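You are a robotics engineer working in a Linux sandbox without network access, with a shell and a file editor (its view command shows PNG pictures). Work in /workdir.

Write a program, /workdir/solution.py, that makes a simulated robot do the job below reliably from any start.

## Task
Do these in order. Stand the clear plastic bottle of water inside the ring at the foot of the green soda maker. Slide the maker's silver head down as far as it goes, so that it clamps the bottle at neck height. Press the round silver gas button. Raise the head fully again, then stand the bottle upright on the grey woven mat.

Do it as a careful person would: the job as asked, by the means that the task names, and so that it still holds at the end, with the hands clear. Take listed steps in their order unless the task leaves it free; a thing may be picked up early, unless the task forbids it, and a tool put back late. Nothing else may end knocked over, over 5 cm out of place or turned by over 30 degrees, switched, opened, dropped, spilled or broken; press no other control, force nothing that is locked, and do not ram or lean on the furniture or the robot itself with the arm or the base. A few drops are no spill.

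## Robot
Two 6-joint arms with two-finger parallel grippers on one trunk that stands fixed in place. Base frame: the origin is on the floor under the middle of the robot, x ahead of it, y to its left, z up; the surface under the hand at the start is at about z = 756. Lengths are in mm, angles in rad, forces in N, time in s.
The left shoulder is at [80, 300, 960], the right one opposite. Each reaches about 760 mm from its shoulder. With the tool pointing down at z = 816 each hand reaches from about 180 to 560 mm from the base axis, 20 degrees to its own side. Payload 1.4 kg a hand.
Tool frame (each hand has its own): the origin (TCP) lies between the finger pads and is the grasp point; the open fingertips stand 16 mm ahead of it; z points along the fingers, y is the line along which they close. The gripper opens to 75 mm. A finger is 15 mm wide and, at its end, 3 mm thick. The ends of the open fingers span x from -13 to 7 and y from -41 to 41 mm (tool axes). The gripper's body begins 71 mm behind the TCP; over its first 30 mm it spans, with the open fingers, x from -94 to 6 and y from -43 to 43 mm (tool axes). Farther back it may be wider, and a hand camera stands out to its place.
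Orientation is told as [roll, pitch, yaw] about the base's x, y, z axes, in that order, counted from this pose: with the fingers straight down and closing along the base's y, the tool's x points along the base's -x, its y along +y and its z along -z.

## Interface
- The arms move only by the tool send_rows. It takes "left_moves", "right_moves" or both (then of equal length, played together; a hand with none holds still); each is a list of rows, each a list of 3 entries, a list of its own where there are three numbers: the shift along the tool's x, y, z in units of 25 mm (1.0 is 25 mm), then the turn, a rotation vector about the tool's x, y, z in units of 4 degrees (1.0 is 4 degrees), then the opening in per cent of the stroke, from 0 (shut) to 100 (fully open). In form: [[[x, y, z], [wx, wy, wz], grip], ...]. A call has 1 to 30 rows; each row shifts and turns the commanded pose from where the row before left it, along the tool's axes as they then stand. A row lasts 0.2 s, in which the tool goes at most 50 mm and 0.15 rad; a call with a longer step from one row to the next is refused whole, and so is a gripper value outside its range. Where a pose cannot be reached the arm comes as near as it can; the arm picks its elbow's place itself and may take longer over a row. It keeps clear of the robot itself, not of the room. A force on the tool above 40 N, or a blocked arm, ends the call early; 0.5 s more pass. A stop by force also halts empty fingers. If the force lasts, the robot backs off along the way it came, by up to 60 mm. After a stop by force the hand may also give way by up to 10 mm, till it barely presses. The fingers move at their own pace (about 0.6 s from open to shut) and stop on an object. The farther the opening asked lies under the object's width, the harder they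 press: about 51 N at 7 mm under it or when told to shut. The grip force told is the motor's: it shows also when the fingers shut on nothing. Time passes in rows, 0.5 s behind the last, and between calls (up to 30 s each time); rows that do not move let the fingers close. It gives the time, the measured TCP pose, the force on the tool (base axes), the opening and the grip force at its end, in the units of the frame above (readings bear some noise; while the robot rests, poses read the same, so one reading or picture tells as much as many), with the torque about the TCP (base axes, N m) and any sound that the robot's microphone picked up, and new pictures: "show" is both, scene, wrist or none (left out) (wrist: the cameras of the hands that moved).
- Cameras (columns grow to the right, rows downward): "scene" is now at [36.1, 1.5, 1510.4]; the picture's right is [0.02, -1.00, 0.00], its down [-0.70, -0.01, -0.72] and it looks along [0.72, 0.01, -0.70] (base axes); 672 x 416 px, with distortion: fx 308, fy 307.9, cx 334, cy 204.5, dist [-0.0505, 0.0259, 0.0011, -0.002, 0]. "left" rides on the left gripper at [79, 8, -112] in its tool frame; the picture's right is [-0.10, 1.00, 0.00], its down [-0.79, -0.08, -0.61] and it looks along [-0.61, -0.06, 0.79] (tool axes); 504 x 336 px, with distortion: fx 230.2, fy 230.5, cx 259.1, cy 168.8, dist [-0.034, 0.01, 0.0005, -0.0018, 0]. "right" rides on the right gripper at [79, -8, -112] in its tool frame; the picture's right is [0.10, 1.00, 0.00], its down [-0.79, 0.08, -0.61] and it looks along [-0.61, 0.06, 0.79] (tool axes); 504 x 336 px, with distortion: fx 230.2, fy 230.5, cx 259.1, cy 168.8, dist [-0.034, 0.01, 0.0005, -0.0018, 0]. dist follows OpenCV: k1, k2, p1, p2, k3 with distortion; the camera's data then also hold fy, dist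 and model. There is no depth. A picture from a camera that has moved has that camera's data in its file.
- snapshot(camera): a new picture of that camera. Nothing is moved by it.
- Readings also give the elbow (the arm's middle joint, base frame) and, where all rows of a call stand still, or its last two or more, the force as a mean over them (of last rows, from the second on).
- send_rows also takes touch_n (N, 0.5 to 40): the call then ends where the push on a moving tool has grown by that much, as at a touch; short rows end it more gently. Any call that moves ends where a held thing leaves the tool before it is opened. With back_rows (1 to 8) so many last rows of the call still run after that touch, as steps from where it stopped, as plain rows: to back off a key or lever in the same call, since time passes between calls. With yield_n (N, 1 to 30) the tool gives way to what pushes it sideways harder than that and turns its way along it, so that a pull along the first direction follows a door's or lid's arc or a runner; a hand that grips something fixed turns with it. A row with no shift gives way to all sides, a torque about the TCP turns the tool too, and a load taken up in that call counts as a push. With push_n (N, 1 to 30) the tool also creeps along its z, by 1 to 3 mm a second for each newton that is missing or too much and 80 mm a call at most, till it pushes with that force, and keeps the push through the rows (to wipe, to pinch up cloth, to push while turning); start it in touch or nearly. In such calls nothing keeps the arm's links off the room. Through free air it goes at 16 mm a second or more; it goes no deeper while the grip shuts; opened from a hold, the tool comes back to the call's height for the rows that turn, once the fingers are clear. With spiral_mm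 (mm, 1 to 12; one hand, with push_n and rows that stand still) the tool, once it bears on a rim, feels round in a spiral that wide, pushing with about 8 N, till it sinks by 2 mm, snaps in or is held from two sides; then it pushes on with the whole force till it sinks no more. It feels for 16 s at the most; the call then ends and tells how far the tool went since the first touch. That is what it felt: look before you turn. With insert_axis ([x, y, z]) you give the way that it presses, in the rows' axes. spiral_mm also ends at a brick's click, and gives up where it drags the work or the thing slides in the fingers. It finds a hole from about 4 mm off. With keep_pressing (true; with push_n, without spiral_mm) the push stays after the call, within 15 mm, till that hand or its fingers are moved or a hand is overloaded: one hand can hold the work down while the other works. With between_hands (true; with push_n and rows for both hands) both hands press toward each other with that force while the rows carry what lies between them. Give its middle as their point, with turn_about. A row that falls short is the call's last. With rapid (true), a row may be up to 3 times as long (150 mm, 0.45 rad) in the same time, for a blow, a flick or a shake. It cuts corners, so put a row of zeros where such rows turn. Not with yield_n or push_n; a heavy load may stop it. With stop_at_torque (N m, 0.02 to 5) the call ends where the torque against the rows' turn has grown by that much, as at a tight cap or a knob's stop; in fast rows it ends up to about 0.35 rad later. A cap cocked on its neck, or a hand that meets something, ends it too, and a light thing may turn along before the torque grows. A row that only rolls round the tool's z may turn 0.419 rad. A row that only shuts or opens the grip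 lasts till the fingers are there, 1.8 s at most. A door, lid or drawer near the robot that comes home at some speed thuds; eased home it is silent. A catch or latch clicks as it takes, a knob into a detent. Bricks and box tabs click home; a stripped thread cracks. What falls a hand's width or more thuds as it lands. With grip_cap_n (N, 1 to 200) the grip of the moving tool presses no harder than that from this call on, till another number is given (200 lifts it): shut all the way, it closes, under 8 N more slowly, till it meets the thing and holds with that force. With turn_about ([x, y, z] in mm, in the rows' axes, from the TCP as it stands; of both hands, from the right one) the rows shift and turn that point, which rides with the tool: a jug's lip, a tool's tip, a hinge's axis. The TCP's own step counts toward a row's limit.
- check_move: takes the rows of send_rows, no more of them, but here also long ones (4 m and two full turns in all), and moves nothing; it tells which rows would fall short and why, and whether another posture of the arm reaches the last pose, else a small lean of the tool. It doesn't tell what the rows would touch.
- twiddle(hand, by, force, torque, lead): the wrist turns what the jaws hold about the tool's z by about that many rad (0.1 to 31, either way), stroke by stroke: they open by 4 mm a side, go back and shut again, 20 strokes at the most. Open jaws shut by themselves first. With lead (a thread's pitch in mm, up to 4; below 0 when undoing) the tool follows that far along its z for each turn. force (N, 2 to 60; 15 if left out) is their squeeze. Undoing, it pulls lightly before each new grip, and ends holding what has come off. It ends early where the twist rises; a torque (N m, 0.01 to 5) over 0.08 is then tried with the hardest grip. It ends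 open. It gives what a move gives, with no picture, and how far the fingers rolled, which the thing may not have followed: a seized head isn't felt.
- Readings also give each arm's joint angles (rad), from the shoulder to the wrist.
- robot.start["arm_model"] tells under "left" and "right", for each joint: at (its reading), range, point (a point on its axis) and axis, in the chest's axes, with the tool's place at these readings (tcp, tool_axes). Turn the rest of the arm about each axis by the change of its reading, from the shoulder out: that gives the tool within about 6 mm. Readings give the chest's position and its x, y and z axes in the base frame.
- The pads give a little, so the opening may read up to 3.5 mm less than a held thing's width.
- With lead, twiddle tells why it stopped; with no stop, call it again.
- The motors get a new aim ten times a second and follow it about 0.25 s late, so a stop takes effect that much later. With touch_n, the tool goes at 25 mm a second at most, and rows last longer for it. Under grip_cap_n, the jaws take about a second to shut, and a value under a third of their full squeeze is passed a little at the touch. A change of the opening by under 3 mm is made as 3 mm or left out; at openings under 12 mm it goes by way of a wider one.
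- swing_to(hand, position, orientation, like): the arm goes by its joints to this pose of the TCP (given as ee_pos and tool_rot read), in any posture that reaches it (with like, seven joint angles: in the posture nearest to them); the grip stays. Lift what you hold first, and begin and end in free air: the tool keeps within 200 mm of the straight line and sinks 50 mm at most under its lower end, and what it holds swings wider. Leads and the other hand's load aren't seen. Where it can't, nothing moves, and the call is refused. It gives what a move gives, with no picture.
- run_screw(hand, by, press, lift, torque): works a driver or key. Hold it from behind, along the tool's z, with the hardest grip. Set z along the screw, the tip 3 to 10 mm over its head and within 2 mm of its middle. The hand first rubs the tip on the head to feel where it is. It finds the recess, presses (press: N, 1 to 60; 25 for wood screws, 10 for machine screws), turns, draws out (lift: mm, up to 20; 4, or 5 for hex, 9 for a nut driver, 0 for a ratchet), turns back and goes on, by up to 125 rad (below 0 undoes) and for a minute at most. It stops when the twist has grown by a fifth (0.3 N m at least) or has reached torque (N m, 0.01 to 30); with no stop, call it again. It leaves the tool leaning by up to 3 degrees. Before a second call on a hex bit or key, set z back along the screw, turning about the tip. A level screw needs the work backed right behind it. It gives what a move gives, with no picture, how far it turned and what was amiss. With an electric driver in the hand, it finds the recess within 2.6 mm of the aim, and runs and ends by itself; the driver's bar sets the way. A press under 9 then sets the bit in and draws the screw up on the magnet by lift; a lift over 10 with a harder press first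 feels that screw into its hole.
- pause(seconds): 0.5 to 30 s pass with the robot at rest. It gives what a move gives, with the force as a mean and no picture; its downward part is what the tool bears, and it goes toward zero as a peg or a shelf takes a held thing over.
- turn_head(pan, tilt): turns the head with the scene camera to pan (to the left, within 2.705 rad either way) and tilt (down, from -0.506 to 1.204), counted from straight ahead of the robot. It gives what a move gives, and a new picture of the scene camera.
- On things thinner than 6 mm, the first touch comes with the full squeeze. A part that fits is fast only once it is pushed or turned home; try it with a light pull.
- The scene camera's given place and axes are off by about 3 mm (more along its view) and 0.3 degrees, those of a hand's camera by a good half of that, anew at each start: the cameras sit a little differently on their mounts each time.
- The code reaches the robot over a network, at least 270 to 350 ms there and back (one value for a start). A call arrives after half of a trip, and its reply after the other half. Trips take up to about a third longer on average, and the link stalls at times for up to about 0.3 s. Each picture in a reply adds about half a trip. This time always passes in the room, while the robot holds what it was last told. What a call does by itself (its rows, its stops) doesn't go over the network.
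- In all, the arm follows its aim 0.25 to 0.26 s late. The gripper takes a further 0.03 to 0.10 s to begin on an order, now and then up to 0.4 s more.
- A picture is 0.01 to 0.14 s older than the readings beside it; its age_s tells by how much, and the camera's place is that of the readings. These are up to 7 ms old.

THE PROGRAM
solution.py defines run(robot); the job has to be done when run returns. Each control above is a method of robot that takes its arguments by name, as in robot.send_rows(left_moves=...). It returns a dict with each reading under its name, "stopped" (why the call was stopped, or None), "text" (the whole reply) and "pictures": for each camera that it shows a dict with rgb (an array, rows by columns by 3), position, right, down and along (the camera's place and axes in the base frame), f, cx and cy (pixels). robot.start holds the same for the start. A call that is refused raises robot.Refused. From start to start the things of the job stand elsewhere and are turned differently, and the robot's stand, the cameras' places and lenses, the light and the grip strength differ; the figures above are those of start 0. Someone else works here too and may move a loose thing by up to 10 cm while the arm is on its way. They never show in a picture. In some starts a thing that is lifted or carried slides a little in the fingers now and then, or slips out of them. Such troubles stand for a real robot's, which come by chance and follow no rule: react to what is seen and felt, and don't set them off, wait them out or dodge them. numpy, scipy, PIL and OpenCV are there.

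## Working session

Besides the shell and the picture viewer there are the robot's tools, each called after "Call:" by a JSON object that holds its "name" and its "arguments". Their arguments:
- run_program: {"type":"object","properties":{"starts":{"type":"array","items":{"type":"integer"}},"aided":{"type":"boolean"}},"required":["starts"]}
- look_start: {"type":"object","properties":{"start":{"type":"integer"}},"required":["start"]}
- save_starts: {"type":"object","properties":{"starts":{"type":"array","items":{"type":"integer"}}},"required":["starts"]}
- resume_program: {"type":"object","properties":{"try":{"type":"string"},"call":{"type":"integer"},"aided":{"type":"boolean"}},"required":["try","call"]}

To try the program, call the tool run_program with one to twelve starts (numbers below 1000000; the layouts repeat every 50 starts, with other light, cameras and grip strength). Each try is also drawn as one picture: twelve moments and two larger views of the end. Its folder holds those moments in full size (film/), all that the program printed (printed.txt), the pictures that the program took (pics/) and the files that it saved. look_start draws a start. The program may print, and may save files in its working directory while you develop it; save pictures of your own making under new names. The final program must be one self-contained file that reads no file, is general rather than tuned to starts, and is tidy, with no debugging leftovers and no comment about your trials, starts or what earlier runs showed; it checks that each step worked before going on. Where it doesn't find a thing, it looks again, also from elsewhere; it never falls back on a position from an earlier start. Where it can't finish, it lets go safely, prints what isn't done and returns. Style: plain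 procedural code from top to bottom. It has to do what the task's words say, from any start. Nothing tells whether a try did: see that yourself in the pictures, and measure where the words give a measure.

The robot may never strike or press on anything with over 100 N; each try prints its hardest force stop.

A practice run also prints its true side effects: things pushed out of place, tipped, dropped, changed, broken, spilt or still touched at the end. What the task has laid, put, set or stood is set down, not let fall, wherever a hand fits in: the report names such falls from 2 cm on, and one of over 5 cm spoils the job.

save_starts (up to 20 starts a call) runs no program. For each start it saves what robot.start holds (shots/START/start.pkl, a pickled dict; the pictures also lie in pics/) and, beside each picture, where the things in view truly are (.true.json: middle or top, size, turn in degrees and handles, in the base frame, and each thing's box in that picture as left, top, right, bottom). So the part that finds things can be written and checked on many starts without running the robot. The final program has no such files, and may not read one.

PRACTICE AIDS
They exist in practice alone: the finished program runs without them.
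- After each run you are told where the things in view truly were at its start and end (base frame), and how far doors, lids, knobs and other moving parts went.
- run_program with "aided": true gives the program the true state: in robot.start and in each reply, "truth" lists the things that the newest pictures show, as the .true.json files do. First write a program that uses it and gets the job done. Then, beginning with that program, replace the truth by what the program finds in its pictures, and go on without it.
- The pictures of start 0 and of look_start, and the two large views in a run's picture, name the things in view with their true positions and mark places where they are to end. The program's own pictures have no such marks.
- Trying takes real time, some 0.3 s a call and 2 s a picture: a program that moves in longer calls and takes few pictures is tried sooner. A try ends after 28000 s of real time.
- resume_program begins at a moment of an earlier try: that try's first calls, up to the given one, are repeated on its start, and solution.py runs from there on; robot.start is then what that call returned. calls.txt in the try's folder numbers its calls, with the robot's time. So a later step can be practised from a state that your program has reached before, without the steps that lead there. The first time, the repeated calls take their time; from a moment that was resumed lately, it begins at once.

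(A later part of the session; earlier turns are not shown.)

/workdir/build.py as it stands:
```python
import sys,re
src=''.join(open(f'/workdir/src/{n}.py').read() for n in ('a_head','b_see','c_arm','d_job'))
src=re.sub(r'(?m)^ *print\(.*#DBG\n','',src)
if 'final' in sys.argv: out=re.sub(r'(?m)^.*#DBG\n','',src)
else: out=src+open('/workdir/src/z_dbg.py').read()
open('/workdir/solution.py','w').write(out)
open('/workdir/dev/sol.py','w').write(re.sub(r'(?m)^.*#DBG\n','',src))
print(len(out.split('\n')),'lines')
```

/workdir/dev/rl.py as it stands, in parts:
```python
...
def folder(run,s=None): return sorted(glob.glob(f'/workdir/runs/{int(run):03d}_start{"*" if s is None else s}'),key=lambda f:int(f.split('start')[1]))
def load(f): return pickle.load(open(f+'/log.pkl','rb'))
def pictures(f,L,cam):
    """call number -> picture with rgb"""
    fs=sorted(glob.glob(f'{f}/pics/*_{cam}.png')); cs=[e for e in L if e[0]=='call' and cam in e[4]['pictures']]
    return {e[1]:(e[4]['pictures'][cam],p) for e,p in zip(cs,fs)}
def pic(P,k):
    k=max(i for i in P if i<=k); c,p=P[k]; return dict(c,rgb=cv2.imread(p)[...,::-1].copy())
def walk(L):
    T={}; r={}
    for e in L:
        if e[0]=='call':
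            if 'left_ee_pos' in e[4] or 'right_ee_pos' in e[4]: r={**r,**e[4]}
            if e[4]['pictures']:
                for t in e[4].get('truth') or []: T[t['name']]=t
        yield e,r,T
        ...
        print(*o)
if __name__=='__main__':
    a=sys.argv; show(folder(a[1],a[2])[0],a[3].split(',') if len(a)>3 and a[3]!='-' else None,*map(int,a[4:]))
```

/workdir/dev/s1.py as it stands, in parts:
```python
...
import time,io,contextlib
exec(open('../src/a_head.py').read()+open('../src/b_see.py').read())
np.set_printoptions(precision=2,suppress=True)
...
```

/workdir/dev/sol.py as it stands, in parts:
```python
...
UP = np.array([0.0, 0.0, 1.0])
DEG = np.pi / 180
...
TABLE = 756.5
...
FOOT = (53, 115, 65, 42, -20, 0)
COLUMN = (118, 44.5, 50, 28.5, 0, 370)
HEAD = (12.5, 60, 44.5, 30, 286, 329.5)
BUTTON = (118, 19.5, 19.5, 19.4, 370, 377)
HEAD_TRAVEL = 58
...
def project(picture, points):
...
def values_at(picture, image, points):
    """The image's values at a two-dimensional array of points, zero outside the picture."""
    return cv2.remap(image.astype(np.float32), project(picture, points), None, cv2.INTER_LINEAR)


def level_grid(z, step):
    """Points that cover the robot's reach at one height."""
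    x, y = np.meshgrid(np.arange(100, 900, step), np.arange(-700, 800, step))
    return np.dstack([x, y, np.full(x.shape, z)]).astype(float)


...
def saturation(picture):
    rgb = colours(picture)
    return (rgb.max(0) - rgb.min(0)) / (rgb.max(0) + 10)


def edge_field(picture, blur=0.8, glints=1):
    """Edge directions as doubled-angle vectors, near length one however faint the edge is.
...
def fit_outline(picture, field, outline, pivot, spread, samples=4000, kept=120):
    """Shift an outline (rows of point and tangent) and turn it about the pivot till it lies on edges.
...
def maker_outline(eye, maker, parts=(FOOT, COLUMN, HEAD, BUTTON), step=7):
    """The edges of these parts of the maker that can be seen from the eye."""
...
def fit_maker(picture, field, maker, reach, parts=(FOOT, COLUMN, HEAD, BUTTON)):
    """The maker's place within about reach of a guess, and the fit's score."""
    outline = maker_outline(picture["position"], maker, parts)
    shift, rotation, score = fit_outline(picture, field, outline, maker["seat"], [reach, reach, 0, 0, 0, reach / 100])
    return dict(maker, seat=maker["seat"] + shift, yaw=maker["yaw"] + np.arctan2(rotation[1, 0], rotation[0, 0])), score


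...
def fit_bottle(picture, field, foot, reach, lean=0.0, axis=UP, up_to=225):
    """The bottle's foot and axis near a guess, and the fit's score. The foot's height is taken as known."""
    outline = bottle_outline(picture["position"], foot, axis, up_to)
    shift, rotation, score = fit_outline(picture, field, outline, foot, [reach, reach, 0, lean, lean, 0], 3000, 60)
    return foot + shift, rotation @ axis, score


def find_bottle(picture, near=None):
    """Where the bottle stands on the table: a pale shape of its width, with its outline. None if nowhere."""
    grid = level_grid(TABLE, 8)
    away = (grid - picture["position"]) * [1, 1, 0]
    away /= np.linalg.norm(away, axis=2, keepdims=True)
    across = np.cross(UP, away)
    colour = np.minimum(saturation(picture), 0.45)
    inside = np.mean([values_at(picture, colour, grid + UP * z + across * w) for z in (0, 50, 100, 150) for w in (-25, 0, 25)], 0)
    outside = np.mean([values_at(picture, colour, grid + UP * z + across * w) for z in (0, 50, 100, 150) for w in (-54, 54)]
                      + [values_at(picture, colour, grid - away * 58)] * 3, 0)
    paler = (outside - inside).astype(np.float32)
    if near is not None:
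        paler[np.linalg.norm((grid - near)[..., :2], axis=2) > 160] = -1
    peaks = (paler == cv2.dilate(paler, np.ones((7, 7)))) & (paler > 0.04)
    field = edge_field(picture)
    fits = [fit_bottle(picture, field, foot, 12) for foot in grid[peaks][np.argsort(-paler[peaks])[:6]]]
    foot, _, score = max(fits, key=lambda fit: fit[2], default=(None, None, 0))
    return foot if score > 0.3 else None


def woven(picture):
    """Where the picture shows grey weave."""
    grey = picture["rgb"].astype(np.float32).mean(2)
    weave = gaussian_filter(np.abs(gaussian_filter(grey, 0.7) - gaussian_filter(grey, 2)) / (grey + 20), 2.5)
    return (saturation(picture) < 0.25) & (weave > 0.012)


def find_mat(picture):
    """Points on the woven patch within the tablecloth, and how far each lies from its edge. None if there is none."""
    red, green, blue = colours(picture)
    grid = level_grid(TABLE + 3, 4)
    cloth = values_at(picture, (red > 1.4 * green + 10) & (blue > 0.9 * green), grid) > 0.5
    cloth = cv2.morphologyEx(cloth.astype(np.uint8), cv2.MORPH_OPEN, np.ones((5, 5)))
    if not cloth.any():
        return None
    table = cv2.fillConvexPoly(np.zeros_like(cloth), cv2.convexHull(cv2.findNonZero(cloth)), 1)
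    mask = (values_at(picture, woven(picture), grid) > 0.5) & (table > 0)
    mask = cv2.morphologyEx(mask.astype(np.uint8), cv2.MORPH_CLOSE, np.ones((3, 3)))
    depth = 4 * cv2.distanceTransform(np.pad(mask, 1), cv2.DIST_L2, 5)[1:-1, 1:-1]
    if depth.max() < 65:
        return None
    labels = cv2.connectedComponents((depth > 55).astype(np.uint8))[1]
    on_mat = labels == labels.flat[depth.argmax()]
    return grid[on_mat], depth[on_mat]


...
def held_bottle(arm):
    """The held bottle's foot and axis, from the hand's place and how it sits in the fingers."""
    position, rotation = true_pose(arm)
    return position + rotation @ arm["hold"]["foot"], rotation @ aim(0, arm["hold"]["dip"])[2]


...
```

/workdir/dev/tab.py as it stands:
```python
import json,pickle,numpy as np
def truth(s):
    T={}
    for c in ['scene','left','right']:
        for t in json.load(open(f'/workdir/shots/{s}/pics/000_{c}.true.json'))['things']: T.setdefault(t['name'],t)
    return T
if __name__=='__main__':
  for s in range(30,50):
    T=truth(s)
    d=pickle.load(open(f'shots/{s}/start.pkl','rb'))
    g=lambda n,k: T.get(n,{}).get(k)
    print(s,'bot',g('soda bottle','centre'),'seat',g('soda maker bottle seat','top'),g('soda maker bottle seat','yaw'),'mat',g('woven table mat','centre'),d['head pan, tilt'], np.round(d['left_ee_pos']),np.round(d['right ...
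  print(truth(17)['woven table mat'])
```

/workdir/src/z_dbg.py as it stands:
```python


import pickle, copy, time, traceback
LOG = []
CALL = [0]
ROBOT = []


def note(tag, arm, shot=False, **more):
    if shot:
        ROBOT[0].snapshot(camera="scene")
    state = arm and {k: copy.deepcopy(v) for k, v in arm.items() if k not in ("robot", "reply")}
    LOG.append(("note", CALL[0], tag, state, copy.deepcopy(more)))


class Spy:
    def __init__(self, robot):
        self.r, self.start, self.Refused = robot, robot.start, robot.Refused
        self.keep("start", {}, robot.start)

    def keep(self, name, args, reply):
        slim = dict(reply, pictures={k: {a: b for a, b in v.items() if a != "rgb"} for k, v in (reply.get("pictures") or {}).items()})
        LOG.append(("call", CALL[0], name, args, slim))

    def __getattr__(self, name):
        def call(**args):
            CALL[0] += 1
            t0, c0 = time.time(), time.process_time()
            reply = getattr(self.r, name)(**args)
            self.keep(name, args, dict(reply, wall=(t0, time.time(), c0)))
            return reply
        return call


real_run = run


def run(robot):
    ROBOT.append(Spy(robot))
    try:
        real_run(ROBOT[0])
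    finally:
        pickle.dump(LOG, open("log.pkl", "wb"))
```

```bash
cd /workdir; python dev/rl.py 21 61 - 14 75 | sed 's/maker=/m=/; s/score=/s=/g; s/held=([^)]*)//' | cut -c1-200; echo; python dev/rl.py 21 58 - 118 175 | grep -v "maker maker\|bottle foot" | cut -c1-200
```

```text
14 25s bottle foot=[ 530.3 -303.9  756.5] s=0.58 |TRUE b-s [ -34. -180.] tilt 0 z 757.0
17 31s bottle foot=[ 530.9 -303.8  756.5] s=0.60 |TRUE b-s [ -34. -180.] tilt 0 z 757.0
19 34s sight R [ 488. -360.  962.] sh [ 12.  -9. -17.] tn [ 3.9  3.4 -1.1] s=0.30 bs=0.29
20 34s bottle foot=[ 530.5 -303.7  756.5] s=0.60 |TRUE b-s [ -34. -180.] tilt 0 z 757.0
22 38s sight R [ 512. -320.  964.] sh [ 10.  -8. -19.] tn [ 2.8  4.  -1.5] s=0.26 bs=0.24
25 42s taken R [ 528. -306.  967.] |TRUE b-s [ -34. -180.] tilt 0 z 757.0
29 46s hold R [ 529. -307.  984.] slid=[-4.5 -3.1 -0.3] turned=[ 1.  -1.1  0. ] s=0.24 |TRUE b-s [ -34. -181.] tilt 0 z 773.0
30 46s maker m=[ 562.3 -122.4]/0.7/0 s=0.53 drop=-0.44 |TRUE [562.0, -120.0, 777.0] 0.0 0.8
33 53s sight R [ 472. -257. 1010.] sh [ 11.  -5. -15.] tn [ 2.7  3.9 -1. ] s=0.26 bs=0
34 53s hold R [ 472. -257. 1010.] slid=[0.4 1.  2.8] turned=[-0.9  1.1  0. ] s=0.30 |TRUE b-s [ -84. -124.] tilt 5 z 792.0
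36 56s ring R [ 471. -260. 1008.] m=[ 562.3 -121.7]/0.3/0 s=0.50 seen=[ 485.3 -239.9  794.3] axis=ax[-2.9 -4.7]  bs=0.58 |TRUE b-s [ -84. -126.] tilt 6 z 790.0
38 60s sight R [ 517. -192. 1008.] sh [ 15.  -5. -15.] tn [ 1.  4. -1.] s=0.21 bs=0
39 60s hold R [ 514. -191. 1008.] slid=[-1.1 -0.2  1.9] turned=[0.6 0.9 0. ] s=0.25 |TRUE b-s [-44. -63.] tilt 4 z 788.0
41 62s ring R [ 514. -191. 1008.] m=[ 562.3 -121.1]/0.1/0 s=0.45 seen=[ 521.  -178.5  794.3] axis=ax[-2.5 -3.8]  bs=0.58 |TRUE b-s [-44. -63.] tilt 4 z 788.0
43 64s ring R [ 520. -184. 1007.] m=[ 562.2 -121.1]/0.1/0 s=0.45 seen=[ 526.3 -171.2  792.8] axis=ax[-2.6 -3.5]  bs=0.56 |TRUE b-s [-38. -56.] tilt 4 z 786.0
45 68s ring R [ 554. -135. 1009.] m=[ 562.2 -121.7]/0.1/0 s=0.43 seen=[ 557.9 -125.6  795.3] axis=ax[-3.4 -2.1]  bs=0.57 |TRUE b-s [-4. -9.] tilt 3 z 787.0
50 74s ring R [ 555. -129. 1006.] m=[ 561.7 -119.6]/-0.5/0 s=0.44 seen=[ 558.3 -118.9  791.7] axis=ax[-3.2 -2.3]  bs=0.57 |TRUE b-s [-4. -3.] tilt 3 z 783.0
55 80s ring R [ 556. -128. 1008.] m=[ 562.8 -117.6]/-1.3/0 s=0.44 seen=[ 558.6 -115.8  793.7] axis=ax[-3.5 -2.5]  bs=0.58 |TRUE b-s [-3.  0.] tilt 3 z 784.0
58 83s ring R [ 558. -129. 1008.] m=[ 564.7 -117.3]/-1.5/0 s=0.44 seen=[ 560.6 -116.6  793.7] axis=ax[-3.2 -2.3]  bs=0.58 |TRUE b-s [-2.  0.] tilt 3 z 785.0
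61 88s ring R [ 560. -130.  996.] m=[ 561.9 -116.5]/-1.7/0 s=0.45 seen=[ 574.6 -116.   776.5] axis=ax[-3.8 -2.8]  bs=0.60 |TRUE b-s [ 5. -5.] tilt 4 z 775.0
64 92s ring R [ 552. -130. 1008.] m=[ 561.6 -116.6]/-1.6/0 s=0.45 seen=[ 555.2 -119.9  793.8] axis=ax[-3.7 -1.7]  bs=0.53 |TRUE b-s [-6. -9.] tilt 3 z 784.0
66 94s ring R [ 551. -129. 1009.] m=[ 561.6 -116.6]/-1.6/0 s=0.45 seen=[ 555.9 -118.7  795.1] axis=ax[-3.6 -2.1]  bs=0.57 |TRUE b-s [-5. -8.] tilt 3 z 785.0
69 99s ring R [ 550. -128.  995.] m=[ 561.5 -116.4]/-1.7/0 s=0.45 seen=[ 562.1 -119.9  776.5] axis=ax[-3.5 -1.7]  bs=0.50 |TRUE b-s [-6. -8.] tilt 3 z 776.0
74 106s maker m=[ 561.6 -116.6]/-1.5/0 s=0.51 drop=-0.72 |TRUE [561.0, -114.0, 777.0] -2.0 0.5
74 106s seated R [ 487. -219.  994.] foot=[ 560.9 -120.7  776.5] axis=ax[0.5 0.4] s=0.51 m=[ 561.6 -116.6]/-1.5/0 |TRUE b-s [-1. -3.] tilt 0 z 777.0
74 106s step name=slide the head down
75 106s maker m=[ 561.5 -116.5]/-1.5/0 s=0.51 drop=-0.67 |TRUE [561.0, -114.0, 777.0] -2.0 0.5
75 106s plan R [ 487. -219.  994.] cost=0.00 rest=[np.float64(58.0), np.float64(12.0)]

118 211s step name=stand the bottle on the mat
120 215s plan R [ 499. -155. 1085.] cost=10.21 rest=[]
126 226s sight R [ 464. -116.  978.] sh [-5.  5. -2.] tn [ 0.8 -3.8 -1.2] score=0.40 bscore=0
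129 230s sight R [507. -36. 994.] sh [-2.  5.  5.] tn [-1.6 -3.6 -1.4] score=0.25 bscore=0.27
132 234s taken R [516. -16. 988.] |TRUE b-s [3. 4.] tilt 1 z 777.0
133 238s trouble text=stopped in row 7 (right hand): the held thing left the tool; the commanded pose is now the
141 252s step name=stand the bottle on the mat
143 255s plan L [ 328.  598. 1307.] cost=10.40 rest=[]
149 267s sight L [487.  97. 969.] sh [ 4. 15. -9.] tn [ 1.8  6.  -1.8] score=0.46 bscore=0
151 269s sight L [482. 100. 980.] sh [  6.  14. -13.] tn [ 1.5  5.3 -3. ] score=0.45 bscore=0
154 273s sight L [503.  19. 980.] sh [ 10.  17. -19.] tn [ 0.9  3.9 -4.1] score=0.31 bscore=0.36
159 280s taken L [509.  -4. 990.] |TRUE b-s [-5.  2.] tilt 1 z 777.0
163 284s hold L [ 504.    8. 1007.] slid=[-3.5  3.8 -2.9] turned=[ 0.3 -0.8  0. ] score=0.36 |TRUE b-s [-11.   6.] tilt 3 z 790.0
169 293s hold L [476. 130. 988.] slid=[-3.6  3.7  1. ] turned=[ 0.4 -0.8  0. ] score=0.35 |TRUE b-s [-42. 134.] tilt 1 z 778.0
169 293s spot L [476. 130. 988.] spot=[552.  312.  759.5] azimuth=-28.59
172 298s hold L [549. 315. 990.] slid=[-4.  -1.6  2.8] turned=[-1.4 -2.1  0. ] score=0.32 |TRUE b-s [ 34. 307.] tilt 2 z 776.0
```

```bash
cd /workdir; python dev/rl.py 21 61 play 44 68 | cut -c1-150; echo; python dev/rl.py 21 58 play 127 141 | cut -c1-150
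```

```text
44 68s play R [ 554. -135. 1009.] dp [-0.8 -1.2  1.1] dR [0.2 0.1 0.1] ld6.2 F [-6.6, -1.3, -6.0] w 42.3 
46 70s play R [ 555. -133. 1005.] dp [-2.2 -1.8 -3.3] dR [0.  0.5 0.5] ld6.2 F [-7.6, -1.4, -4.8] w 42.3 
47 71s play R [ 556. -132. 1006.] dp [-1.8 -0.5 -2.4] dR [-0.3  0.3  0.2] ld6.2 F [-9.1, -2.2, -8.7] w 42.3 
48 72s play R [ 555. -132. 1005.] dp [-2.  -0.1 -2.8] dR [-0.4  0.4  0.3] ld6.2 F [-7.1, -1.5, -5.7] w 42.3 
49 74s play R [ 555. -129. 1006.] dp [-2.6  2.7 -2.5] dR [-0.9  0.2  0.4] ld6.2 F [-6.8, -1.5, -6.3] w 42.3 
51 76s play R [ 555. -127. 1006.] dp [-2.1  1.9 -1.9] dR [-1.   0.1 -0. ] ld6.2 F [-5.1, -2.6, -8.6] w 42.3 
52 77s play R [ 555. -127. 1007.] dp [-2.   2.1 -1.7] dR [-0.9  0.1  0.1] ld6.2 F [-2.7, -0.8, -8.3] w 42.3 
53 78s play R [ 555. -128. 1007.] dp [-1.3  1.1 -1.2] dR [-0.7  0.1  0. ] ld6.2 F [-0.8, -1.7, -8.9] w 42.3 
54 80s play R [ 556. -128. 1008.] dp [-0.7  1.  -0.6] dR [-0.5  0.1  0.3] ld6.2 F [-1.1, -2.3, -8.5] w 42.3 
56 82s play R [ 557. -129. 1007.] dp [-1.9  0.5 -1. ] dR [-0.2  0.2  0.4] ld6.2 F [-10.5, -0.9, -6.4] w 42.3 
57 83s play R [ 558. -129. 1008.] dp [-1.2  0.4 -0.5] dR [-0.2  0.2  0.2] ld6.2 F [-9.3, -1.3, -7.5] w 42.3 
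59 85s play R [ 561. -129. 1005.] dp [ 0.1  0.9 11.2] dR [-0.1 -1.3 -1.5] ld6.2 F [-3.9, -0.8, -2.6] w 42.3 
60 88s play R [ 560. -130.  996.] dp [-0.5  0.2  5.6] dR [-0.1 -0.6 -0.3] ld0.0 F [1.5, 0.6, 2.3] w 42.3 
62 91s play R [ 554. -130. 1005.] dp [ 1.5 -0.2 -3.1] dR [0.2 0.3 0.3] ld6.2 F [4.4, 1.1, -7.5] w 42.3 
63 92s play R [ 552. -130. 1008.] dp [-0.4 -0.6 -0.4] dR [0.2 0.2 0.2] ld6.2 F [5.3, 1.0, -9.2] w 42.3 
65 94s play R [ 551. -129. 1009.] dp [ 0.1 -1.6  0.8] dR [ 0.1 -0.1 -0.1] ld6.2 F [4.1, -0.6, -6.8] w 42.3 
67 96s play R [ 551. -129.  998.] dp [-0.5 -1.7  4. ] dR [ 0.2 -0.2 -0. ] ld6.2 F [0.4, -0.6, -1.6] w 42.3 
68 99s play R [ 550. -128.  995.] dp [-1.1 -0.8  5.1] dR [ 0.2 -0.5 -0. ] ld0.0 F [0.8, 0.7, 3.7] w 42.3 

128 230s play R [504. -36. 988.] dp [-2.3 -0.9  0.4] dR [-0.3  0.   0.3] ld0.0 F [-4.1, -1.6, 0.7] w 75.0 
130 232s play R [515. -16. 987.] dp [-0.3 -0.7 -0.1] dR [-0.2  0.1 -0.2] ld0.0 F [-2.4, -1.4, 2.3] w 75.0 
131 234s play R [516. -16. 988.] dp [ 0.5 -0.7  0.9] dR [-0.1 -0.3 -0.5] ld0.0 F [-4.0, -2.6, 2.3] w 43.3 
133 238s play R [ 500.  -21. 1015.] dp [-11.2   4.    8.1] dR [-3.4 -0.7 -1.6] ld6.2 F [-0.7, -0.9, 0.2] w 0.0 stopped in row 7 (right hand): the held
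134 239s play R [ 500.  -21. 1015.] dp [ 0.6 -0.2  0.3] dR [ 0.3 -0.1 -0.1] ld0.0 F [-0.9, -0.2, -0.1] w 0.0 
135 241s play R [ 502.  -22. 1018.] dp [ 2.4 -1.   3.5] dR [ 0.8 -0.8 -0.6] ld0.0 F [-0.8, 0.9, -0.3] w 74.5 
136 242s play R [ 488.  -58. 1018.] dp [ 2.9 -0.1  3.1] dR [ 1.3 -0.6 -0.7] ld0.0 F [5.1, 1.5, -2.1] w 74.5 
138 246s play R [ 456. -132. 1014.] dp [ 0.9  0.1 -1.3] dR [0.1 0.1 0.3] ld0.0 F [4.2, 1.6, -1.8] w 74.5 
139 248s play R [ 456. -134. 1113.] dp [ 1.3 -1.7 -1.6] dR [0.1 0.1 0. ] ld0.0 F [0.0, -0.2, -2.4] w 74.5 
140 250s play R [ 444. -292. 1305.] dp [ -11.1 -159.8  190.2] dR [68.1  4.3 -6.3] ld0.0 F [0.3, -0.5, -3.5] w 74.5 
```

```bash
cd /workdir/dev; cat > z4.py <<'E'
import rl,sol,numpy as np,sys,glob
from sol import DEG
np.set_printoptions(precision=1,suppress=True,linewidth=220)
for run in sys.argv[1:]:
  for f in rl.folder(run):
    o=[]; step=0
    for e,r,T in rl.walk(rl.load(f)):
        if e[0]!='note': continue
        if e[2]=='step': o.append('|')
        if e[2] in('hold','ring','taken','down') and e[3]['hold'] and 'soda bottle' in T:
            a=dict(e[3],reply=r); foot,ax=sol.held_bottle(a); b=T['soda bottle']
            o.append(f"{a['hand'][0] if e[2]=='taken' else ''}{e[2][0].upper()}{'' if a['load'] or e[2]!='ring' else 'd'}{foot[2]-b['foot_top_z'][0]:+.0f}")
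    print(f[-11:],' '.join(o[:34]))
E
python z4.py 21; python - <<'E'
import rl,json
L=rl.load(rl.folder(21,61)[0])
for e,r,T in rl.walk(L):
    if e[1]==50 and e[0]=='note': print(T['soda bottle']); break
E
```

```text
021_start51 | | rT-0 H+0 H+3 R+2 H+3 R+6 R+6 R+7 R+7 Rd+8 R+7 R+7 R+7 R+6 Rd+7 | | | | rT+0 H+2 H-4 H+1 | | |
021_start52 | | rT-2 H-5 H+3 R+4 H+5 R+4 R+4 Rd+7 | | | | lT-1 H-0 H-6 H-4 D-2
021_start54 | | rT-1 H-4 H+3 R+3 H+2 R+1 R+1 Rd+4 | | | | rT-1 H-1 H-2 H+3 D+4
021_start55 | | rT-1 H-5 H+6 R+8 H+5 R+4 R+4 R+4 R+4 R+4 Rd+6 | | | | lT-0 H+0 H-7 H+0 D-0
021_start56 | | rT-0 H-3 H+5 R+6 H+5 R+5 R+5 Rd+7 | rT-3 H-1 R-2 R-3 R-4 R-3 Rd-1 R-2 R-3 R-2 R-3 Rd-1 R-1 R-2 R-3 R-4 Rd-2 | rT-0 H+0 R-0 R+0 R+0
021_start57 | | rT-0 H-1 H-0 R+1 H-0 R+2 R+3 R+2 R+3 R+3 Rd+5 | | | | lT-0 H+0 H-4 H-1 D+1
021_start58 | | rT-1 H-3 H+7 R+7 H+7 R+9 R+9 R+8 R+9 R+9 Rd+11 | | | | rT+1 | lT-0 H+1 H-10 H-6 D-5
021_start59 | | rT-1 H-2 H+5 R+6 H+4 R+5 R+7 R+6 Rd+8 R+7 R+5 R+7 Rd+8 | | | | lT-4 H-4 H-5 H-8 D-5
021_start60 | | rT-2 H-5 H+2 R+0 H+3 R+3 R+3 Rd+6 | | | | lT-1 H-0 H-5 H-4 D-2
021_start61 | | rT-1 H-4 H+4 R+4 H+6 R+6 R+7 R+8 R+9 R+10 R+9 Rd+11 R+10 R+10 Rd+9 | | | | lT+0 | | |
021_start62 | | rT-2 H-3 H-3 R-3 H+6 R+8 R+10 R+10 Rd+12 R+10 R+9 Rd+12 | | | | lT-0 H-0 H-2 H-5 D-2
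021_start82 | | | | |
{'name': 'soda bottle', 'centre': [558.0, -123.0, 898.0], 'size': [80.0, 79.0, 225.0], 'yaw': -176.0, 'tilt': 3, 'foot_top_z': [783.0, 1014.0]}
```

```bash
cd /workdir/dev; cat > z5.py <<'E'
import rl,sol,numpy as np,cv2,pickle
from scipy.ndimage import gaussian_filter
cases=[]
for f in rl.folder(21):
    L=rl.load(f); P=rl.pictures(f,L,'scene')
    for e,r,T in rl.walk(L): pass
    b=T['soda bottle']
    if b['centre'][1]<0: continue
    p=rl.pic(P,9999); cases.append((f,p,np.r_[b['centre'][:2],758.]))
pickle.dump(cases,open('cases_mat.pkl','wb'))
t1=[];t2=[]
for f,p,foot in cases:
    u,v=sol.project(p,foot+[0,0,110]).astype(int)
    g=p['rgb'].astype(np.float32).mean(2); w=gaussian_filter(np.abs(gaussian_filter(g,0.7)-gaussian_filter(g,2))/(g+20),1.5)
    c=lambda im:cv2.resize(im[v-55:v+55,u-35:u+35],None,fx=2,fy=2,interpolation=cv2.INTER_CUBIC)
    t1.append(c(p['rgb'][...,::-1])); t2.append(c(np.dstack([np.clip(w*5000,0,255).astype(np.uint8)]*3)))
cv2.imwrite('/workdir/v/mat.png',np.vstack([np.hstack(t1),np.hstack(t2)])); print(len(cases))
E
python z5.py
```

```text
10
```

View /workdir/v/mat.png

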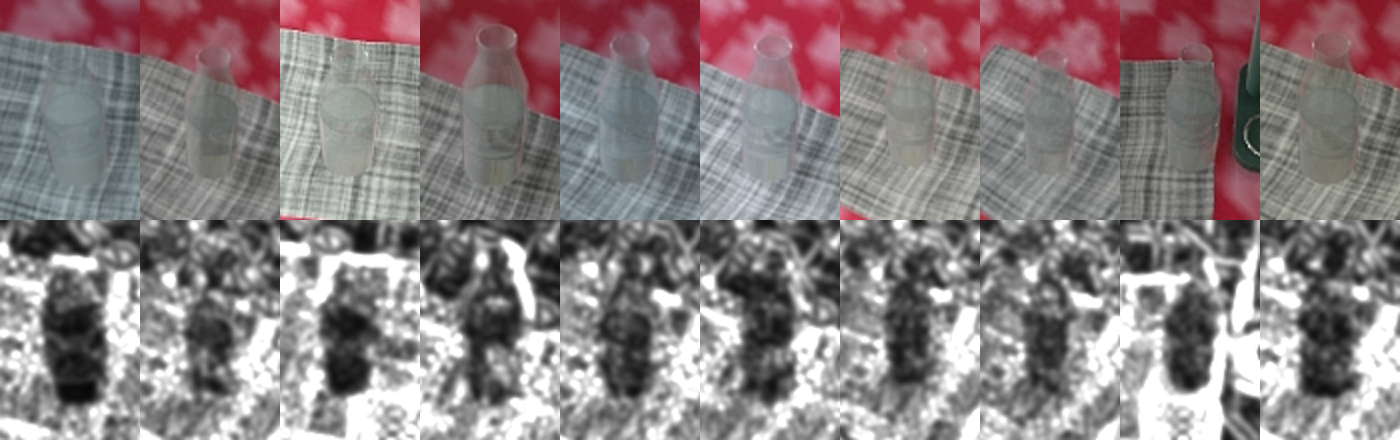

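```bash
cd /workdir/dev; cat s3.py | head -40; ls ../shots | wc -l; cat mock.py | head -70
```

```text
import sol,pickle,time
from sol import *
np.set_printoptions(precision=1,suppress=True,linewidth=200)
G=pickle.load(open('gt12.pkl','rb'))
sc=[]
f0=sol.fit_outline
def f(*a,**k):
    r=f0(*a,**k); sc.append(round(float(r[2]),2)); return r
sol.fit_outline=f
def euler(R): return Rotation.from_matrix(R@FINGERS_DOWN).as_euler('xyz')
for s in sorted({k[0] for k in G}):
    arm=dict(hand='right',shift=np.zeros(3),turn=np.eye(3),sighted=False,sent=0); o=[]
    for t in('maker','stand','near'):
        if (s,t) not in G: continue
        c,e,p,R,pt,Rt,m,b,_=G[s,t]; arm['reply']={'right_ee_pos':p,'right_tool_rot':euler(R)}
        sol.play=lambda *a:{'pictures':{'right':c}}; sc.clear(); t0=time.time()
        ok=sight(arm,dict(seat=m[:3]+(0 if t=='maker' else np.array([-2,2.5,0])),yaw=m[3],drop=.8),None if t=='maker' else b)
        o.append(f"{t} {sc} sh{arm['shift']} d{p+arm['shift']-pt} r{turn_between(Rt,arm['turn']@R)/DEG} {time.time()-t0:.0f}s|")
    print(s,*o)
50
import sol,pickle,sys,io,contextlib,numpy as np,cv2
from sol import *
from tab import truth
np.set_printoptions(precision=0,suppress=True,linewidth=220)
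def handpts(width):
    P=[]
    for y in (-width/2-3,width/2+3):
        for z in np.linspace(16,-71,10):
            top=-13-(16-z)*.93
            P+=[[x,y,z] for x in np.linspace(top,7,4)]
    P+=[[x,y,z] for x in (-94,-45,6) for y in (-43,0,43) for z in (-71,-101,-150)]
    P+=[[x,y,z] for x in (55,100) for y in (-30,0,30) for z in (-90,-135)]
    return np.array(P,float)
def dist_block(b,p):
    m,l,w,r,lo,hi=b; c=np.abs(p[:,:2]-[m,0])-[l-r,w-r]; d=np.linalg.norm(np.maximum(c,0),axis=1)+np.minimum(c.max(1),0)-r
    dz=np.maximum(lo-p[:,2],p[:,2]-hi); return np.hypot(np.maximum(d,0),np.maximum(dz,0))+np.minimum(np.maximum(d,dz),0)
class R:
    class Refused(Exception): pass
    def __init__(s,n,move=(0,0)):
        T=truth(n); s.start=pickle.load(open(f'../shots/{n}/start.pkl','rb')); se=T['soda maker bottle seat']
        s.m=dict(seat=np.r_[se['top'][:2],SEAT],yaw=(se['yaw']+90)*DEG,drop=0); s.foot=np.r_[np.array(T['soda bottle']['centre'][:2])+move,TABLE]
        C=np.ascontiguousarray(np.array(T['woven table mat']['corners'],np.float32)[:,:2]); G=level_grid(TABLE+3,4); s.C=C
        mask=cv2.fillConvexPoly(np.zeros(G.shape[:2],np.uint8),np.round((C-[100,-700])/4).astype(np.int32),1); dep=4*cv2.distanceTransform(np.pad(mask,1),cv2.DIST_L2,5)[1:-1,1:-1]
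        s.mat=G[dep>55],dep[dep>55]; s.arms={}; s.t=0; s.calls=0; s.pics=0; s.step=''; s.S={}; s.extra=0
    def low(s,k,v): s.S[s.step,k]=min(s.S.get((s.step,k),1e9),v)
    def reply(s,h,text='',q=None):
        a=s.arms[h]; q=a['want'] if q is None else q
        p,Rm=pose_at(a,np.clip(q,LOWEST,HIGHEST)); p=p+UP*s.extra; s.extra=0
        import warnings; warnings.simplefilter('ignore')
        return {h+'_ee_pos':p,h+'_tool_rot':Rotation.from_matrix(Rm@FINGERS_DOWN).as_euler('xyz'),h+'_width':75 if a['grip'] else 43 if a['hold'] else 0,'stopped':None,'text':text}
    def check(s,a,q):
        p,Rm=pose_at(a,q); P=handpts(75 if a['grip'] else 43 if a['hold'] else 0)@Rm.T+p; L=(P-s.m['seat'])@turn_by(UP*s.m['yaw']); d=s.m['drop']
        s.low('col',dist_block(COLUMN,L).min()); s.low('head',dist_block(HEAD[:4]+(HEAD[4]-d,HEAD[5]-d),L).min())
        if a['hold'] is None:
            z=P[:,2]-s.foot[2]; r=np.interp(z,[0,150,199,225],[40,40,22,22]); dd=np.linalg.norm(P[:,:2]-s.foot[:2],axis=1)-r
            s.low('bot',np.hypot(np.maximum(dd,0),np.maximum(z-225,0)).min())
        s.low('q',np.minimum(q-LOWEST,HIGHEST-q).min()*100)
    def send_rows(s,show,**k):
        (name,rows),*more=k.items(); h=name[:-6]; a=s.arms[h]; s.calls+=1; s.t+=.2*len(rows)+.9; text=''
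        fr=sys._getframe(1); caller=fr.f_back.f_code.co_name; path=fr.f_locals['path']
        if caller=='push':
            text='heard: click'
            if s.step=='lower_head': s.m['drop']=58; s.extra=-58
            if s.step=='raise_head': s.m['drop']=0; s.extra=58
        elif caller in('park','travel'):
            for u,v in zip(path,path[1:]):
                for q in np.linspace(u,v,12): s.check(a,q)
            a['want']=path[-1]
        elif caller=='follow':
            l=fr.f_back.f_locals
            if not(fr.f_back.f_back.f_back.f_code.co_name=='push'):
              for (p,Rm),ld in zip(l['poses'],l['loads']):
                s.check(a,joints_to_reach(a,p,Rm)); 
            for q in path: s.low('told',np.minimum(q-LOWEST,HIGHEST-q).min()*100)
            s.low('-miss',-np.linalg.norm(wanted_pose(a)[0]-l['poses'][-1][0])); s.low('-dip',-l['dip']/DEG)
            s.low('-lag',-np.linalg.norm(pose_at(a,a['sent'])[0]-pose_at(a,a['want'])[0]))
        r=s.reply(h,text)
        if more: r.update(s.reply(more[0][0][:-6],text))
        if caller=='push':
            for aa,pp in fr.f_locals['parts']:
                for q in aa['want']+np.outer([33*fr.f_back.f_locals['direction'] if aa is a else -19],per_newton(aa,aa['want'])): s.low('ptold',np.minimum(q-LOWEST,HIGHEST-q).min()*100)
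        if a['hold']: s.foot=held_bottle(dict(a,reply=r))[0]
        return r
    def swing_to(s,hand,position,orientation):
        s.calls+=1; s.t+=1.5; return s.reply(hand,q=sys._getframe(1).f_locals['joints'])
    def snapshot(s,camera): s.calls+=1; s.pics+=1; s.t+=1.5; return {'pictures':{camera:s.start['pictures'][camera]}}
    def turn_head(s,pan,tilt): return s.snapshot('scene')
def go(n,move=(0,0)):
    r=R(n,move); keep=dict(vars(sol)); plans=[]
    def na(robot,h,side): a=keep['new_arm'](robot,h,side); r.arms[h]=a; return a
```

```bash
cd /workdir/dev; cat > z6.py <<'E'
import rl,sol,numpy as np,cv2,pickle,sys
from sol import *
np.set_printoptions(precision=2,suppress=True,linewidth=220)
cases=pickle.load(open('cases_mat.pkl','rb'))
for f in rl.folder(21):
    L=rl.load(f); P=rl.pictures(f,L,'scene')
    for e,r,T in rl.walk(L):
        if e[0]=='note' and e[2]=='bottle': cases.append((f,rl.pic(P,e[1]),np.r_[T['soda bottle']['centre'][:2],757.])); break
def weave(picture,blur):
    grey = picture["rgb"].astype(np.float32).mean(2)
    return gaussian_filter(np.abs(gaussian_filter(grey, 0.7) - gaussian_filter(grey, 2)) / (grey + 20), blur)
def veil(picture,image):
    grid = level_grid(TABLE, 6)
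    away = (grid - picture["position"]) * [1, 1, 0]
    away /= np.linalg.norm(away, axis=2, keepdims=True)
    across = np.cross(UP, away)
    inside = np.mean([values_at(picture, image, grid + UP * z + across * w) for z in (0, 50, 100, 150) for w in (-25, 0, 25)], 0)
    outside = np.mean([values_at(picture, image, grid + UP * z + across * w) for z in (0, 50, 100, 150) for w in (-54, 54)]
                      + [values_at(picture, image, grid - away * 58)] * 3, 0)
    return grid,(outside - inside).astype(np.float32)
for f,p,foot in cases:
    w=weave(p,1.3); grey=saturation(p)<0.25; wv=woven(p)
    level=np.median(w[wv]) if wv.any() else 0.02
    o=[]
    for w0 in (0.02,0.03):
        img=np.minimum(np.maximum(saturation(p)/0.45,w/w0),1)
        grid,v=veil(p,img); d=np.linalg.norm((grid-foot)[...,:2],axis=2)
        peaks=(v==cv2.dilate(v,np.ones((9,9))))&(d<160); k=np.argsort(-v[peaks])[:2]
        o+=[(grid[peaks][k[0]]-foot)[:2].round(),v[peaks][k]]
    field=edge_field(p); ft,_,sc=fit_bottle(p,field,grid[peaks][k[0]],8)
    print(f[-2:],foot[:2],f'{level:.3f}',*o,'fit',(ft-foot)[:2].round(),round(sc,2))
E
python z6.py
```

```text
51 [455. 188.] 0.033 [-7.  0.] [0.63 0.16] [-13.   0.] [0.71 0.17] fit [-4. -5.] 0.18
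52 [508. 260.] 0.037 [ -6. -12.] [0.31 0.26] [-18. -12.] [0.46 0.43] fit [-3. -3.] 0.23
54 [449. 102.] 0.038 [-7.  2.] [0.47 0.11] [-7.  2.] [0.61 0.1 ] fit [1. 2.] 0.16
55 [554. 248.] 0.037 [74. 30.] [0.35 0.34] [-10.  -6.] [0.5  0.47] fit [ 6. -1.] 0.39
57 [502. 273.] 0.035 [-6.  5.] [0.38 0.38] [-18.  -1.] [0.52 0.52] fit [2. 5.] 0.25
58 [537. 290.] 0.035 [-5. -6.] [0.42 0.35] [-5.  0.] [0.55 0.4 ] fit [2. 4.] 0.29
59 [536. 267.] 0.032 [-4.  5.] [0.39 0.34] [-10.   5.] [0.55 0.37] fit [11.  7.] 0.19
60 [483. 316.] 0.029 [-17.  -2.] [0.34 0.33] [-17.  -2.] [0.53 0.31] fit [-4.  0.] 0.17
61 [527.  18.] 0.035 [11.  2.] [0.38 0.18] [ 5. -4.] [0.57 0.22] fit [ 4. -3.] 0.3
62 [539. 253.] 0.032 [-1.  1.] [0.45 0.29] [-1.  1.] [0.61 0.34] fit [1. 4.] 0.26
51 [ 464. -247.] 0.033 [ 20. -15.] [0.52 0.34] [20. -9.] [0.63 0.35] fit [-6.  0.] 0.45
52 [ 386. -144.] 0.034 [-22.  -4.] [0.38 0.25] [-16.  -4.] [0.52 0.26] fit [-5. -1.] 0.57
54 [ 451. -257.] 0.037 [33.  1.] [0.34 0.34] [-3.  1.] [0.48 0.31] fit [3. 4.] 0.56
55 [ 376. -157.] 0.036 [-12.  -3.] [0.44 0.29] [-12.  -3.] [0.57 0.32] fit [ 1. -3.] 0.51
56 [ 418. -278.] 0.034 [-6. -2.] [0.56 0.35] [ 0. -2.] [0.69 0.36] fit [ 3. -5.] 0.58
57 [ 475. -296.] 0.035 [15. -8.] [0.38 0.38] [9. 4.] [0.44 0.41] fit [3. 3.] 0.61
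58 [ 384. -243.] 0.033 [28. -1.] [0.48 0.46] [-2. 11.] [0.6  0.59] fit [4. 3.] 0.56
59 [ 450. -309.] 0.031 [ 40. -19.] [0.47 0.46] [4. 5.] [0.58 0.04] fit [11. -2.] 0.53
60 [ 465. -213.] 0.026 [-11.   5.] [0.45 0.36] [-11.   5.] [0.62 0.2 ] fit [-3.  3.] 0.59
61 [ 528. -300.] 0.036 [ -8. -10.] [0.41 0.41] [ 10. -10.] [0.57 0.06] fit [ 3. -4.] 0.6
62 [ 488. -217.] 0.032 [-4.  3.] [0.39 0.35] [-4.  3.] [0.48 0.4 ] fit [2. 0.] 0.53
82 [ 357. -177.] 0.032 [  1. -13.] [0.46 0.29] [-11.   5.] [0.61 0.3 ] fit [-2.  0.] 0.52
```

```bash
cd /workdir/dev; cat > z7.py <<'E'
import rl,numpy as np,glob,sys
n=set()
for f in sorted(glob.glob('/workdir/runs/0*_start*')):
    if len(sys.argv)>1 and int(f.split('/')[-1][:3])<int(sys.argv[1]): continue
    try: L=rl.load(f); last={}; held=False
    except Exception: continue
    try:
      for e,r,T in rl.walk(L):
        if e[0]=='note' and e[2]=='taken': held=True
        if e[0]!='call' or not T: continue
        n.add(f.split('start')[1])
        for k,t in T.items():
            p=np.array(t.get('centre') or t.get('top'))[:2]
            if k in last and np.linalg.norm(p-last[k])>14 and not(held and 'bottle'==k[-6:]): print(f[-13:],e[1],k,last[k],p)
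            last[k]=p
    except Exception as x: pass
print(len(n),sorted(map(int,n)))
E
python z7.py | cut -c1-200 | tail -30
```

```text
s/019_start60 43 soda bottle [ 483. -196.] [ 466. -212.]
s/019_start60 43 soda maker bottle seat [512. -20.] [506.   0.]
s/019_start60 43 soda maker head [525. -20.] [519.  -2.]
s/019_start60 43 soda maker [565. -20.] [559.  -7.]
s/019_start62 55 soda maker bottle seat [562. -70.] [ 463. -119.]
s/019_start62 55 soda maker head [575. -70.] [ 475. -115.]
s/019_start62 55 soda maker gas button [680. -70.] [577. -91.]
s/019_start62 55 soda maker [615. -70.] [ 514. -106.]
s/019_start63 53 soda maker bottle seat [512. -70.] [ 462. -137.]
s/019_start63 53 soda maker head [525. -70.] [748. -25.]
s/019_start63 53 soda maker [565. -70.] [624. -74.]
ns/020_start3 50 soda bottle [ 501. -236.] [ 518. -209.]
ns/020_start3 68 soda bottle [ 518. -209.] [ 501. -237.]
s/020_start53 46 soda bottle [ 501. -236.] [ 517. -210.]
s/020_start53 59 soda bottle [ 517. -210.] [ 500. -237.]
s/020_start54 49 soda bottle [ 457. -258.] [ 472. -238.]
s/020_start54 52 soda bottle [ 472. -238.] [ 522. -164.]
s/020_start54 52 soda maker bottle seat [ 512. -120.] [506. -99.]
s/020_start54 52 soda maker head [ 525. -120.] [ 519. -101.]
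s/020_start54 52 soda maker [ 565. -120.] [ 559. -106.]
s/020_start59 48 soda bottle [ 450. -309.] [ 463. -294.]
s/020_start59 51 soda bottle [ 463. -294.] [ 541. -193.]
s/020_start59 51 soda maker bottle seat [562. -70.] [556. -44.]
s/020_start59 51 soda maker head [575. -70.] [568. -46.]
s/020_start59 51 soda maker [615. -70.] [608. -53.]
s/020_start60 60 soda bottle [ 462. -215.] [ 476. -199.]
s/020_start60 78 soda bottle [ 465. -203.] [ 458. -217.]
s/021_start56 139 soda maker head [544. -67.] [523. -62.]
s/021_start56 139 soda maker gas button [652. -69.] [628. -67.]
20 [0, 3, 51, 52, 53, 54, 55, 56, 57, 58, 59, 60, 61, 62, 63, 64, 65, 66, 68, 82]
```

```bash
cd /workdir/dev; cat > z8.py <<'E'
import rl,sol,numpy as np,sys
from sol import *
from multiprocessing import Pool
def hd2(picture,maker,parts):
    field, fits = edge_field(picture), []
    maker = fit_maker(picture, field, maker, 5, (FOOT, COLUMN, BUTTON))[0]
    if parts:
        outline = maker_outline(picture["position"], maker, parts, 4)
        maker=dict(maker,seat=maker['seat']+fit_outline(picture, field, outline, maker["seat"], [2,2,0,0,0,0], 500, 30)[0])
    for drop in np.linspace(0, HEAD_TRAVEL, 4):
        outline = maker_outline(picture["position"], dict(maker, drop=drop), (HEAD,), 3)
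        shift, _, score = fit_outline(picture, field, outline, maker["seat"], [0, 0, 10, 0, 0, 0], 500, 30)
        fits.append((score, drop - shift[2]))
    return max(fits)[1]
def go(f):
    L=rl.load(f); P=rl.pictures(f,L,'scene'); o=[]; seen=set()
    for e,r,T in rl.walk(L):
        if e[0]=='note' and e[2]=='step': st=e[4]['name']
        if e[0]=='note' and e[2]=='maker':
            now=T['soda maker head']['now']
            if (st,round(now/20)) in seen: continue
            seen.add((st,round(now/20))); p=rl.pic(P,e[1]); m=dict(e[4]['maker'],drop=58*(now>30))
            o.append(f"{now:.0f}:{hd2(p,m,None)-now:+.0f}/{hd2(p,m,(COLUMN,BUTTON))-now:+.0f}")
    return f[-2:]+' '+' '.join(o)
if __name__=='__main__':
    for s in Pool(4).map(go,rl.folder(21)): print(s)
E
nproc; time python z8.py
```

```text
2
51 1:+2/-4 1:+2/-5 58:+0/-7 58:+0/-8 58:+0/-8 0:+2/-5 0:+2/-2
52 1:-0/-3 1:-0/-3 58:-2/-5 58:-2/-5 58:-2/-5 0:-0/-3 0:+0/-2
54 1:-0/-2 1:-1/-2 58:-1/-3 58:-1/-3 58:-1/-3 0:-1/-2 0:-1/-3
55 1:-1/-0 1:-1/-0 58:-1/+0 58:-1/+1 58:-1/+0 0:-1/-0 0:-1/+0
56 1:-3/-3 0:-4/-3 58:-10/-8
57 1:-0/+1 1:-0/+0 58:-1/+0 58:-1/+0 58:-1/+0 0:-1/-0 0:-1/-1
58 1:+2/-2 1:+1/-2 58:-1/-5 58:-1/-5 58:-1/-5 0:+1/-2 0:+2/-2
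59 1:+1/+2 1:+1/+2 58:-0/+1 58:-1/+1 58:-1/+1 0:+1/+2 0:+0/+2
60 1:+1/-2 1:+1/-2 58:-5/-6 58:-1/-5 58:-6/-6 0:-3/-3 0:+1/-2
61 1:+0/-1 0:+0/-0 58:-1/-1 58:-1/-1 58:-1/-1 0:+0/-1 0:+1/+0
62 1:+1/+1 1:+0/+1 58:-1/-0 58:-0/+0 58:-0/+0 0:+0/+1 0:-0/-0
82 1:-4/-4
real	0m31.774s
user	0m58.031s
sys	0m3.955s
```

```bash
cd /workdir; cp -r src src_v2; python - <<'E'
s=open('src/b_see.py').read()
a=s.index('def find_bottle('); b=s.index('def find_mat(')
new='''def weave(picture, blur):
    """How much fine texture the picture shows."""
    grey = picture["rgb"].astype(np.float32).mean(2)
    return gaussian_filter(np.abs(gaussian_filter(grey, 0.7) - gaussian_filter(grey, 2)) / (grey + 20), blur)


def veil(picture, feet):
    """How far colour and weave are washed out within a bottle's shape at each of these places."""
    vivid = np.minimum(np.maximum(saturation(picture) / 0.45, weave(picture, 1.3) / 0.03), 1)
    away = (feet - picture["position"]) * [1, 1, 0]
    away /= np.linalg.norm(away, axis=2, keepdims=True)
    across = np.cross(UP, away)
    inside = [feet + UP * z + across * w for z in (0, 50, 100, 150) for w in (-25, 0, 25)]
    outside = [feet + UP * z + across * w for z in (0, 50, 100, 150) for w in (-54, 54)] + [feet - away * 58] * 3
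    inside, outside = (np.mean([values_at(picture, vivid, points) for points in side], 0) for side in (inside, outside))
    return outside - inside


def find_bottle(picture, near=None, within=160):
    """Where the bottle stands on the table: a washed-out shape with its outline. None if nowhere.
    Against the weave the outline is faint, which will do near a place where the bottle is expected."""
    grid = level_grid(TABLE, 8)
    washed = veil(picture, grid)
    if near is not None:
        washed[np.linalg.norm((grid - near)[..., :2], axis=2) > within] = -1
    peaks = (washed == cv2.dilate(washed, np.ones((7, 7)))) & (washed > 0.1)
    field, fits = edge_field(picture), []
    for guess in grid[peaks][np.argsort(-washed[peaks])[:8]]:
        foot, _, score = fit_bottle(picture, field, guess, 12)
        fits.append((score + 0.4 * veil(picture, foot[None, None]).item(), score, foot))
    print("bottle scores", [(round(float(f[0]), 2), round(float(f[1]), 2)) for f in sorted(fits, key=lambda f: -f[0])[:3]])  #DBG
    merit, score, foot = max(fits, key=lambda fit: fit[0], default=(0, 0, None))
    return foot if score > 0.33 or (near is not None and merit > 0.33) else None


def woven(picture):
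    """Where the picture shows grey weave."""
    return (saturation(picture) < 0.25) & (weave(picture, 2.5) > 0.012)


'''
open('src/b_see.py','w').write(s[:a]+new+s[b:])
E
python build.py; cd dev; cat > z9.py <<'E'
import rl,sol,numpy as np,pickle,sys,re
from sol import *
from multiprocessing import Pool
src=open('../src/b_see.py').read(); src=src[src.index('def find_bottle('):src.index('def woven(')]
src=src.replace('return foot if score > 0.33 or (near is not None and merit > 0.33) else None','return sorted(fits,key=lambda f:-f[0])'); src=re.sub(r'(?m)^.*#DBG\n','',src); exec(src)
cases=pickle.load(open('cases_mat.pkl','rb'))
for f in rl.folder(21):
    L=rl.load(f); P=rl.pictures(f,L,'scene')
    for e,r,T in rl.walk(L):
        if e[0]=='note' and e[2]=='bottle': cases.append((f,rl.pic(P,e[1]),np.r_[T['soda bottle']['centre'][:2],757.])); break
def go(c):
    f,p,foot=c; o=f[-2:]
    for near in (None,foot+[30,-40,0],np.array([480,30 if foot[1]>200 else 330,757.])):
        F=find_bottle(p,near); good=[x for x in F if np.linalg.norm((x[2]-foot)[:2])<16]; bad=[x for x in F if np.linalg.norm((x[2]-foot)[:2])>=16]
        o+=' | '+' '.join(f"{n} {x[0][0]:.2f}/{x[0][1]:.2f}@{np.linalg.norm((x[0][2]-foot)[:2]):.0f}" if x else n+' -' for n,x in(('ok',good),('bad',bad)))
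    return o
if __name__=='__main__':
    for s in Pool(2).map(go,cases): print(s)
E
time python z9.py
```

```text
1137 lines
51 | ok 0.44/0.18@7 bad 0.27/0.10@706 | ok 0.44/0.18@7 bad 0.29/0.25@171 | ok 0.44/0.18@7 bad 0.15/0.16@277
52 | ok 0.41/0.24@4 bad 0.38/0.26@951 | ok 0.41/0.24@4 bad 0.22/0.20@204 | ok - bad 0.28/0.20@332
54 | ok 0.40/0.16@3 bad 0.37/0.22@734 | ok 0.40/0.16@3 bad 0.21/0.17@187 | ok - bad 0.14/0.10@305
55 | ok 0.57/0.41@7 bad 0.71/0.53@805 | ok 0.57/0.41@7 bad 0.27/0.17@51 | ok - bad 0.28/0.17@323
57 | ok 0.42/0.26@5 bad 0.64/0.50@824 | ok 0.42/0.26@5 bad 0.18/0.15@207 | ok - bad 0.25/0.18@322
58 | ok 0.49/0.29@4 bad 0.46/0.32@786 | ok 0.49/0.29@4 bad 0.26/0.24@173 | ok - bad 0.26/0.24@173
59 | ok 0.38/0.20@14 bad 0.28/0.22@456 | ok 0.38/0.20@14 bad 0.25/0.13@59 | ok - bad 0.26/0.22@199
60 | ok 0.37/0.18@4 bad 0.24/0.16@1028 | ok 0.37/0.18@4 bad 0.21/0.19@202 | ok - bad 0.26/0.17@351
61 | ok 0.53/0.29@5 bad 0.25/0.20@227 | ok 0.53/0.29@5 bad 0.25/0.20@226 | ok - bad 0.13/0.10@397
62 | ok 0.49/0.26@4 bad 0.40/0.24@808 | ok 0.49/0.26@4 bad 0.18/0.18@188 | ok - bad 0.24/0.22@190
51 | ok 0.70/0.47@6 bad 0.61/0.45@945 | ok 0.70/0.47@6 bad 0.27/0.15@97 | ok - bad 0.13/0.12@642
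52 | ok 0.76/0.57@5 bad 0.51/0.43@866 | ok 0.76/0.57@5 bad 0.24/0.19@114 | ok - bad 0.08/0.07@498
54 | ok 0.75/0.56@5 bad 0.39/0.33@788 | ok 0.75/0.56@5 bad 0.29/0.16@110 | ok - bad 0.14/0.14@724
55 | ok 0.70/0.51@3 bad 0.50/0.37@994 | ok 0.70/0.51@3 bad 0.22/0.18@129 | ok - bad 0.12/0.10@573
56 | ok 0.86/0.58@6 bad 0.73/0.60@899 | ok 0.86/0.58@6 bad 0.25/0.15@103 | ok - bad 0.21/0.16@793
57 | ok 0.77/0.61@4 bad 0.44/0.36@909 | ok 0.77/0.61@4 bad 0.32/0.20@82 | ok - bad 0.08/0.05@512
58 | ok 0.79/0.56@5 bad 0.59/0.46@1114 | ok 0.79/0.56@5 bad - | ok - bad 0.11/0.10@559
59 | ok 0.76/0.53@11 bad 0.54/0.50@887 | ok 0.76/0.53@11 bad - | ok - bad 0.17/0.15@732
60 | ok 0.82/0.59@4 bad 0.49/0.38@821 | ok 0.82/0.59@4 bad 0.19/0.13@103 | ok - bad 0.11/0.07@460
61 | ok 0.81/0.61@5 bad 0.53/0.49@1080 | ok 0.81/0.61@5 bad - | ok - bad 0.13/0.11@741
62 | ok 0.72/0.53@2 bad 0.60/0.48@984 | ok 0.72/0.53@2 bad 0.26/0.13@75 | ok - bad 0.10/0.11@695
82 | ok 0.72/0.52@2 bad 0.47/0.43@737 | ok 0.72/0.52@2 bad 0.25/0.16@169 | ok - bad 0.10/0.08@376
real	0m33.669s
user	1m3.035s
sys	0m3.079s
```

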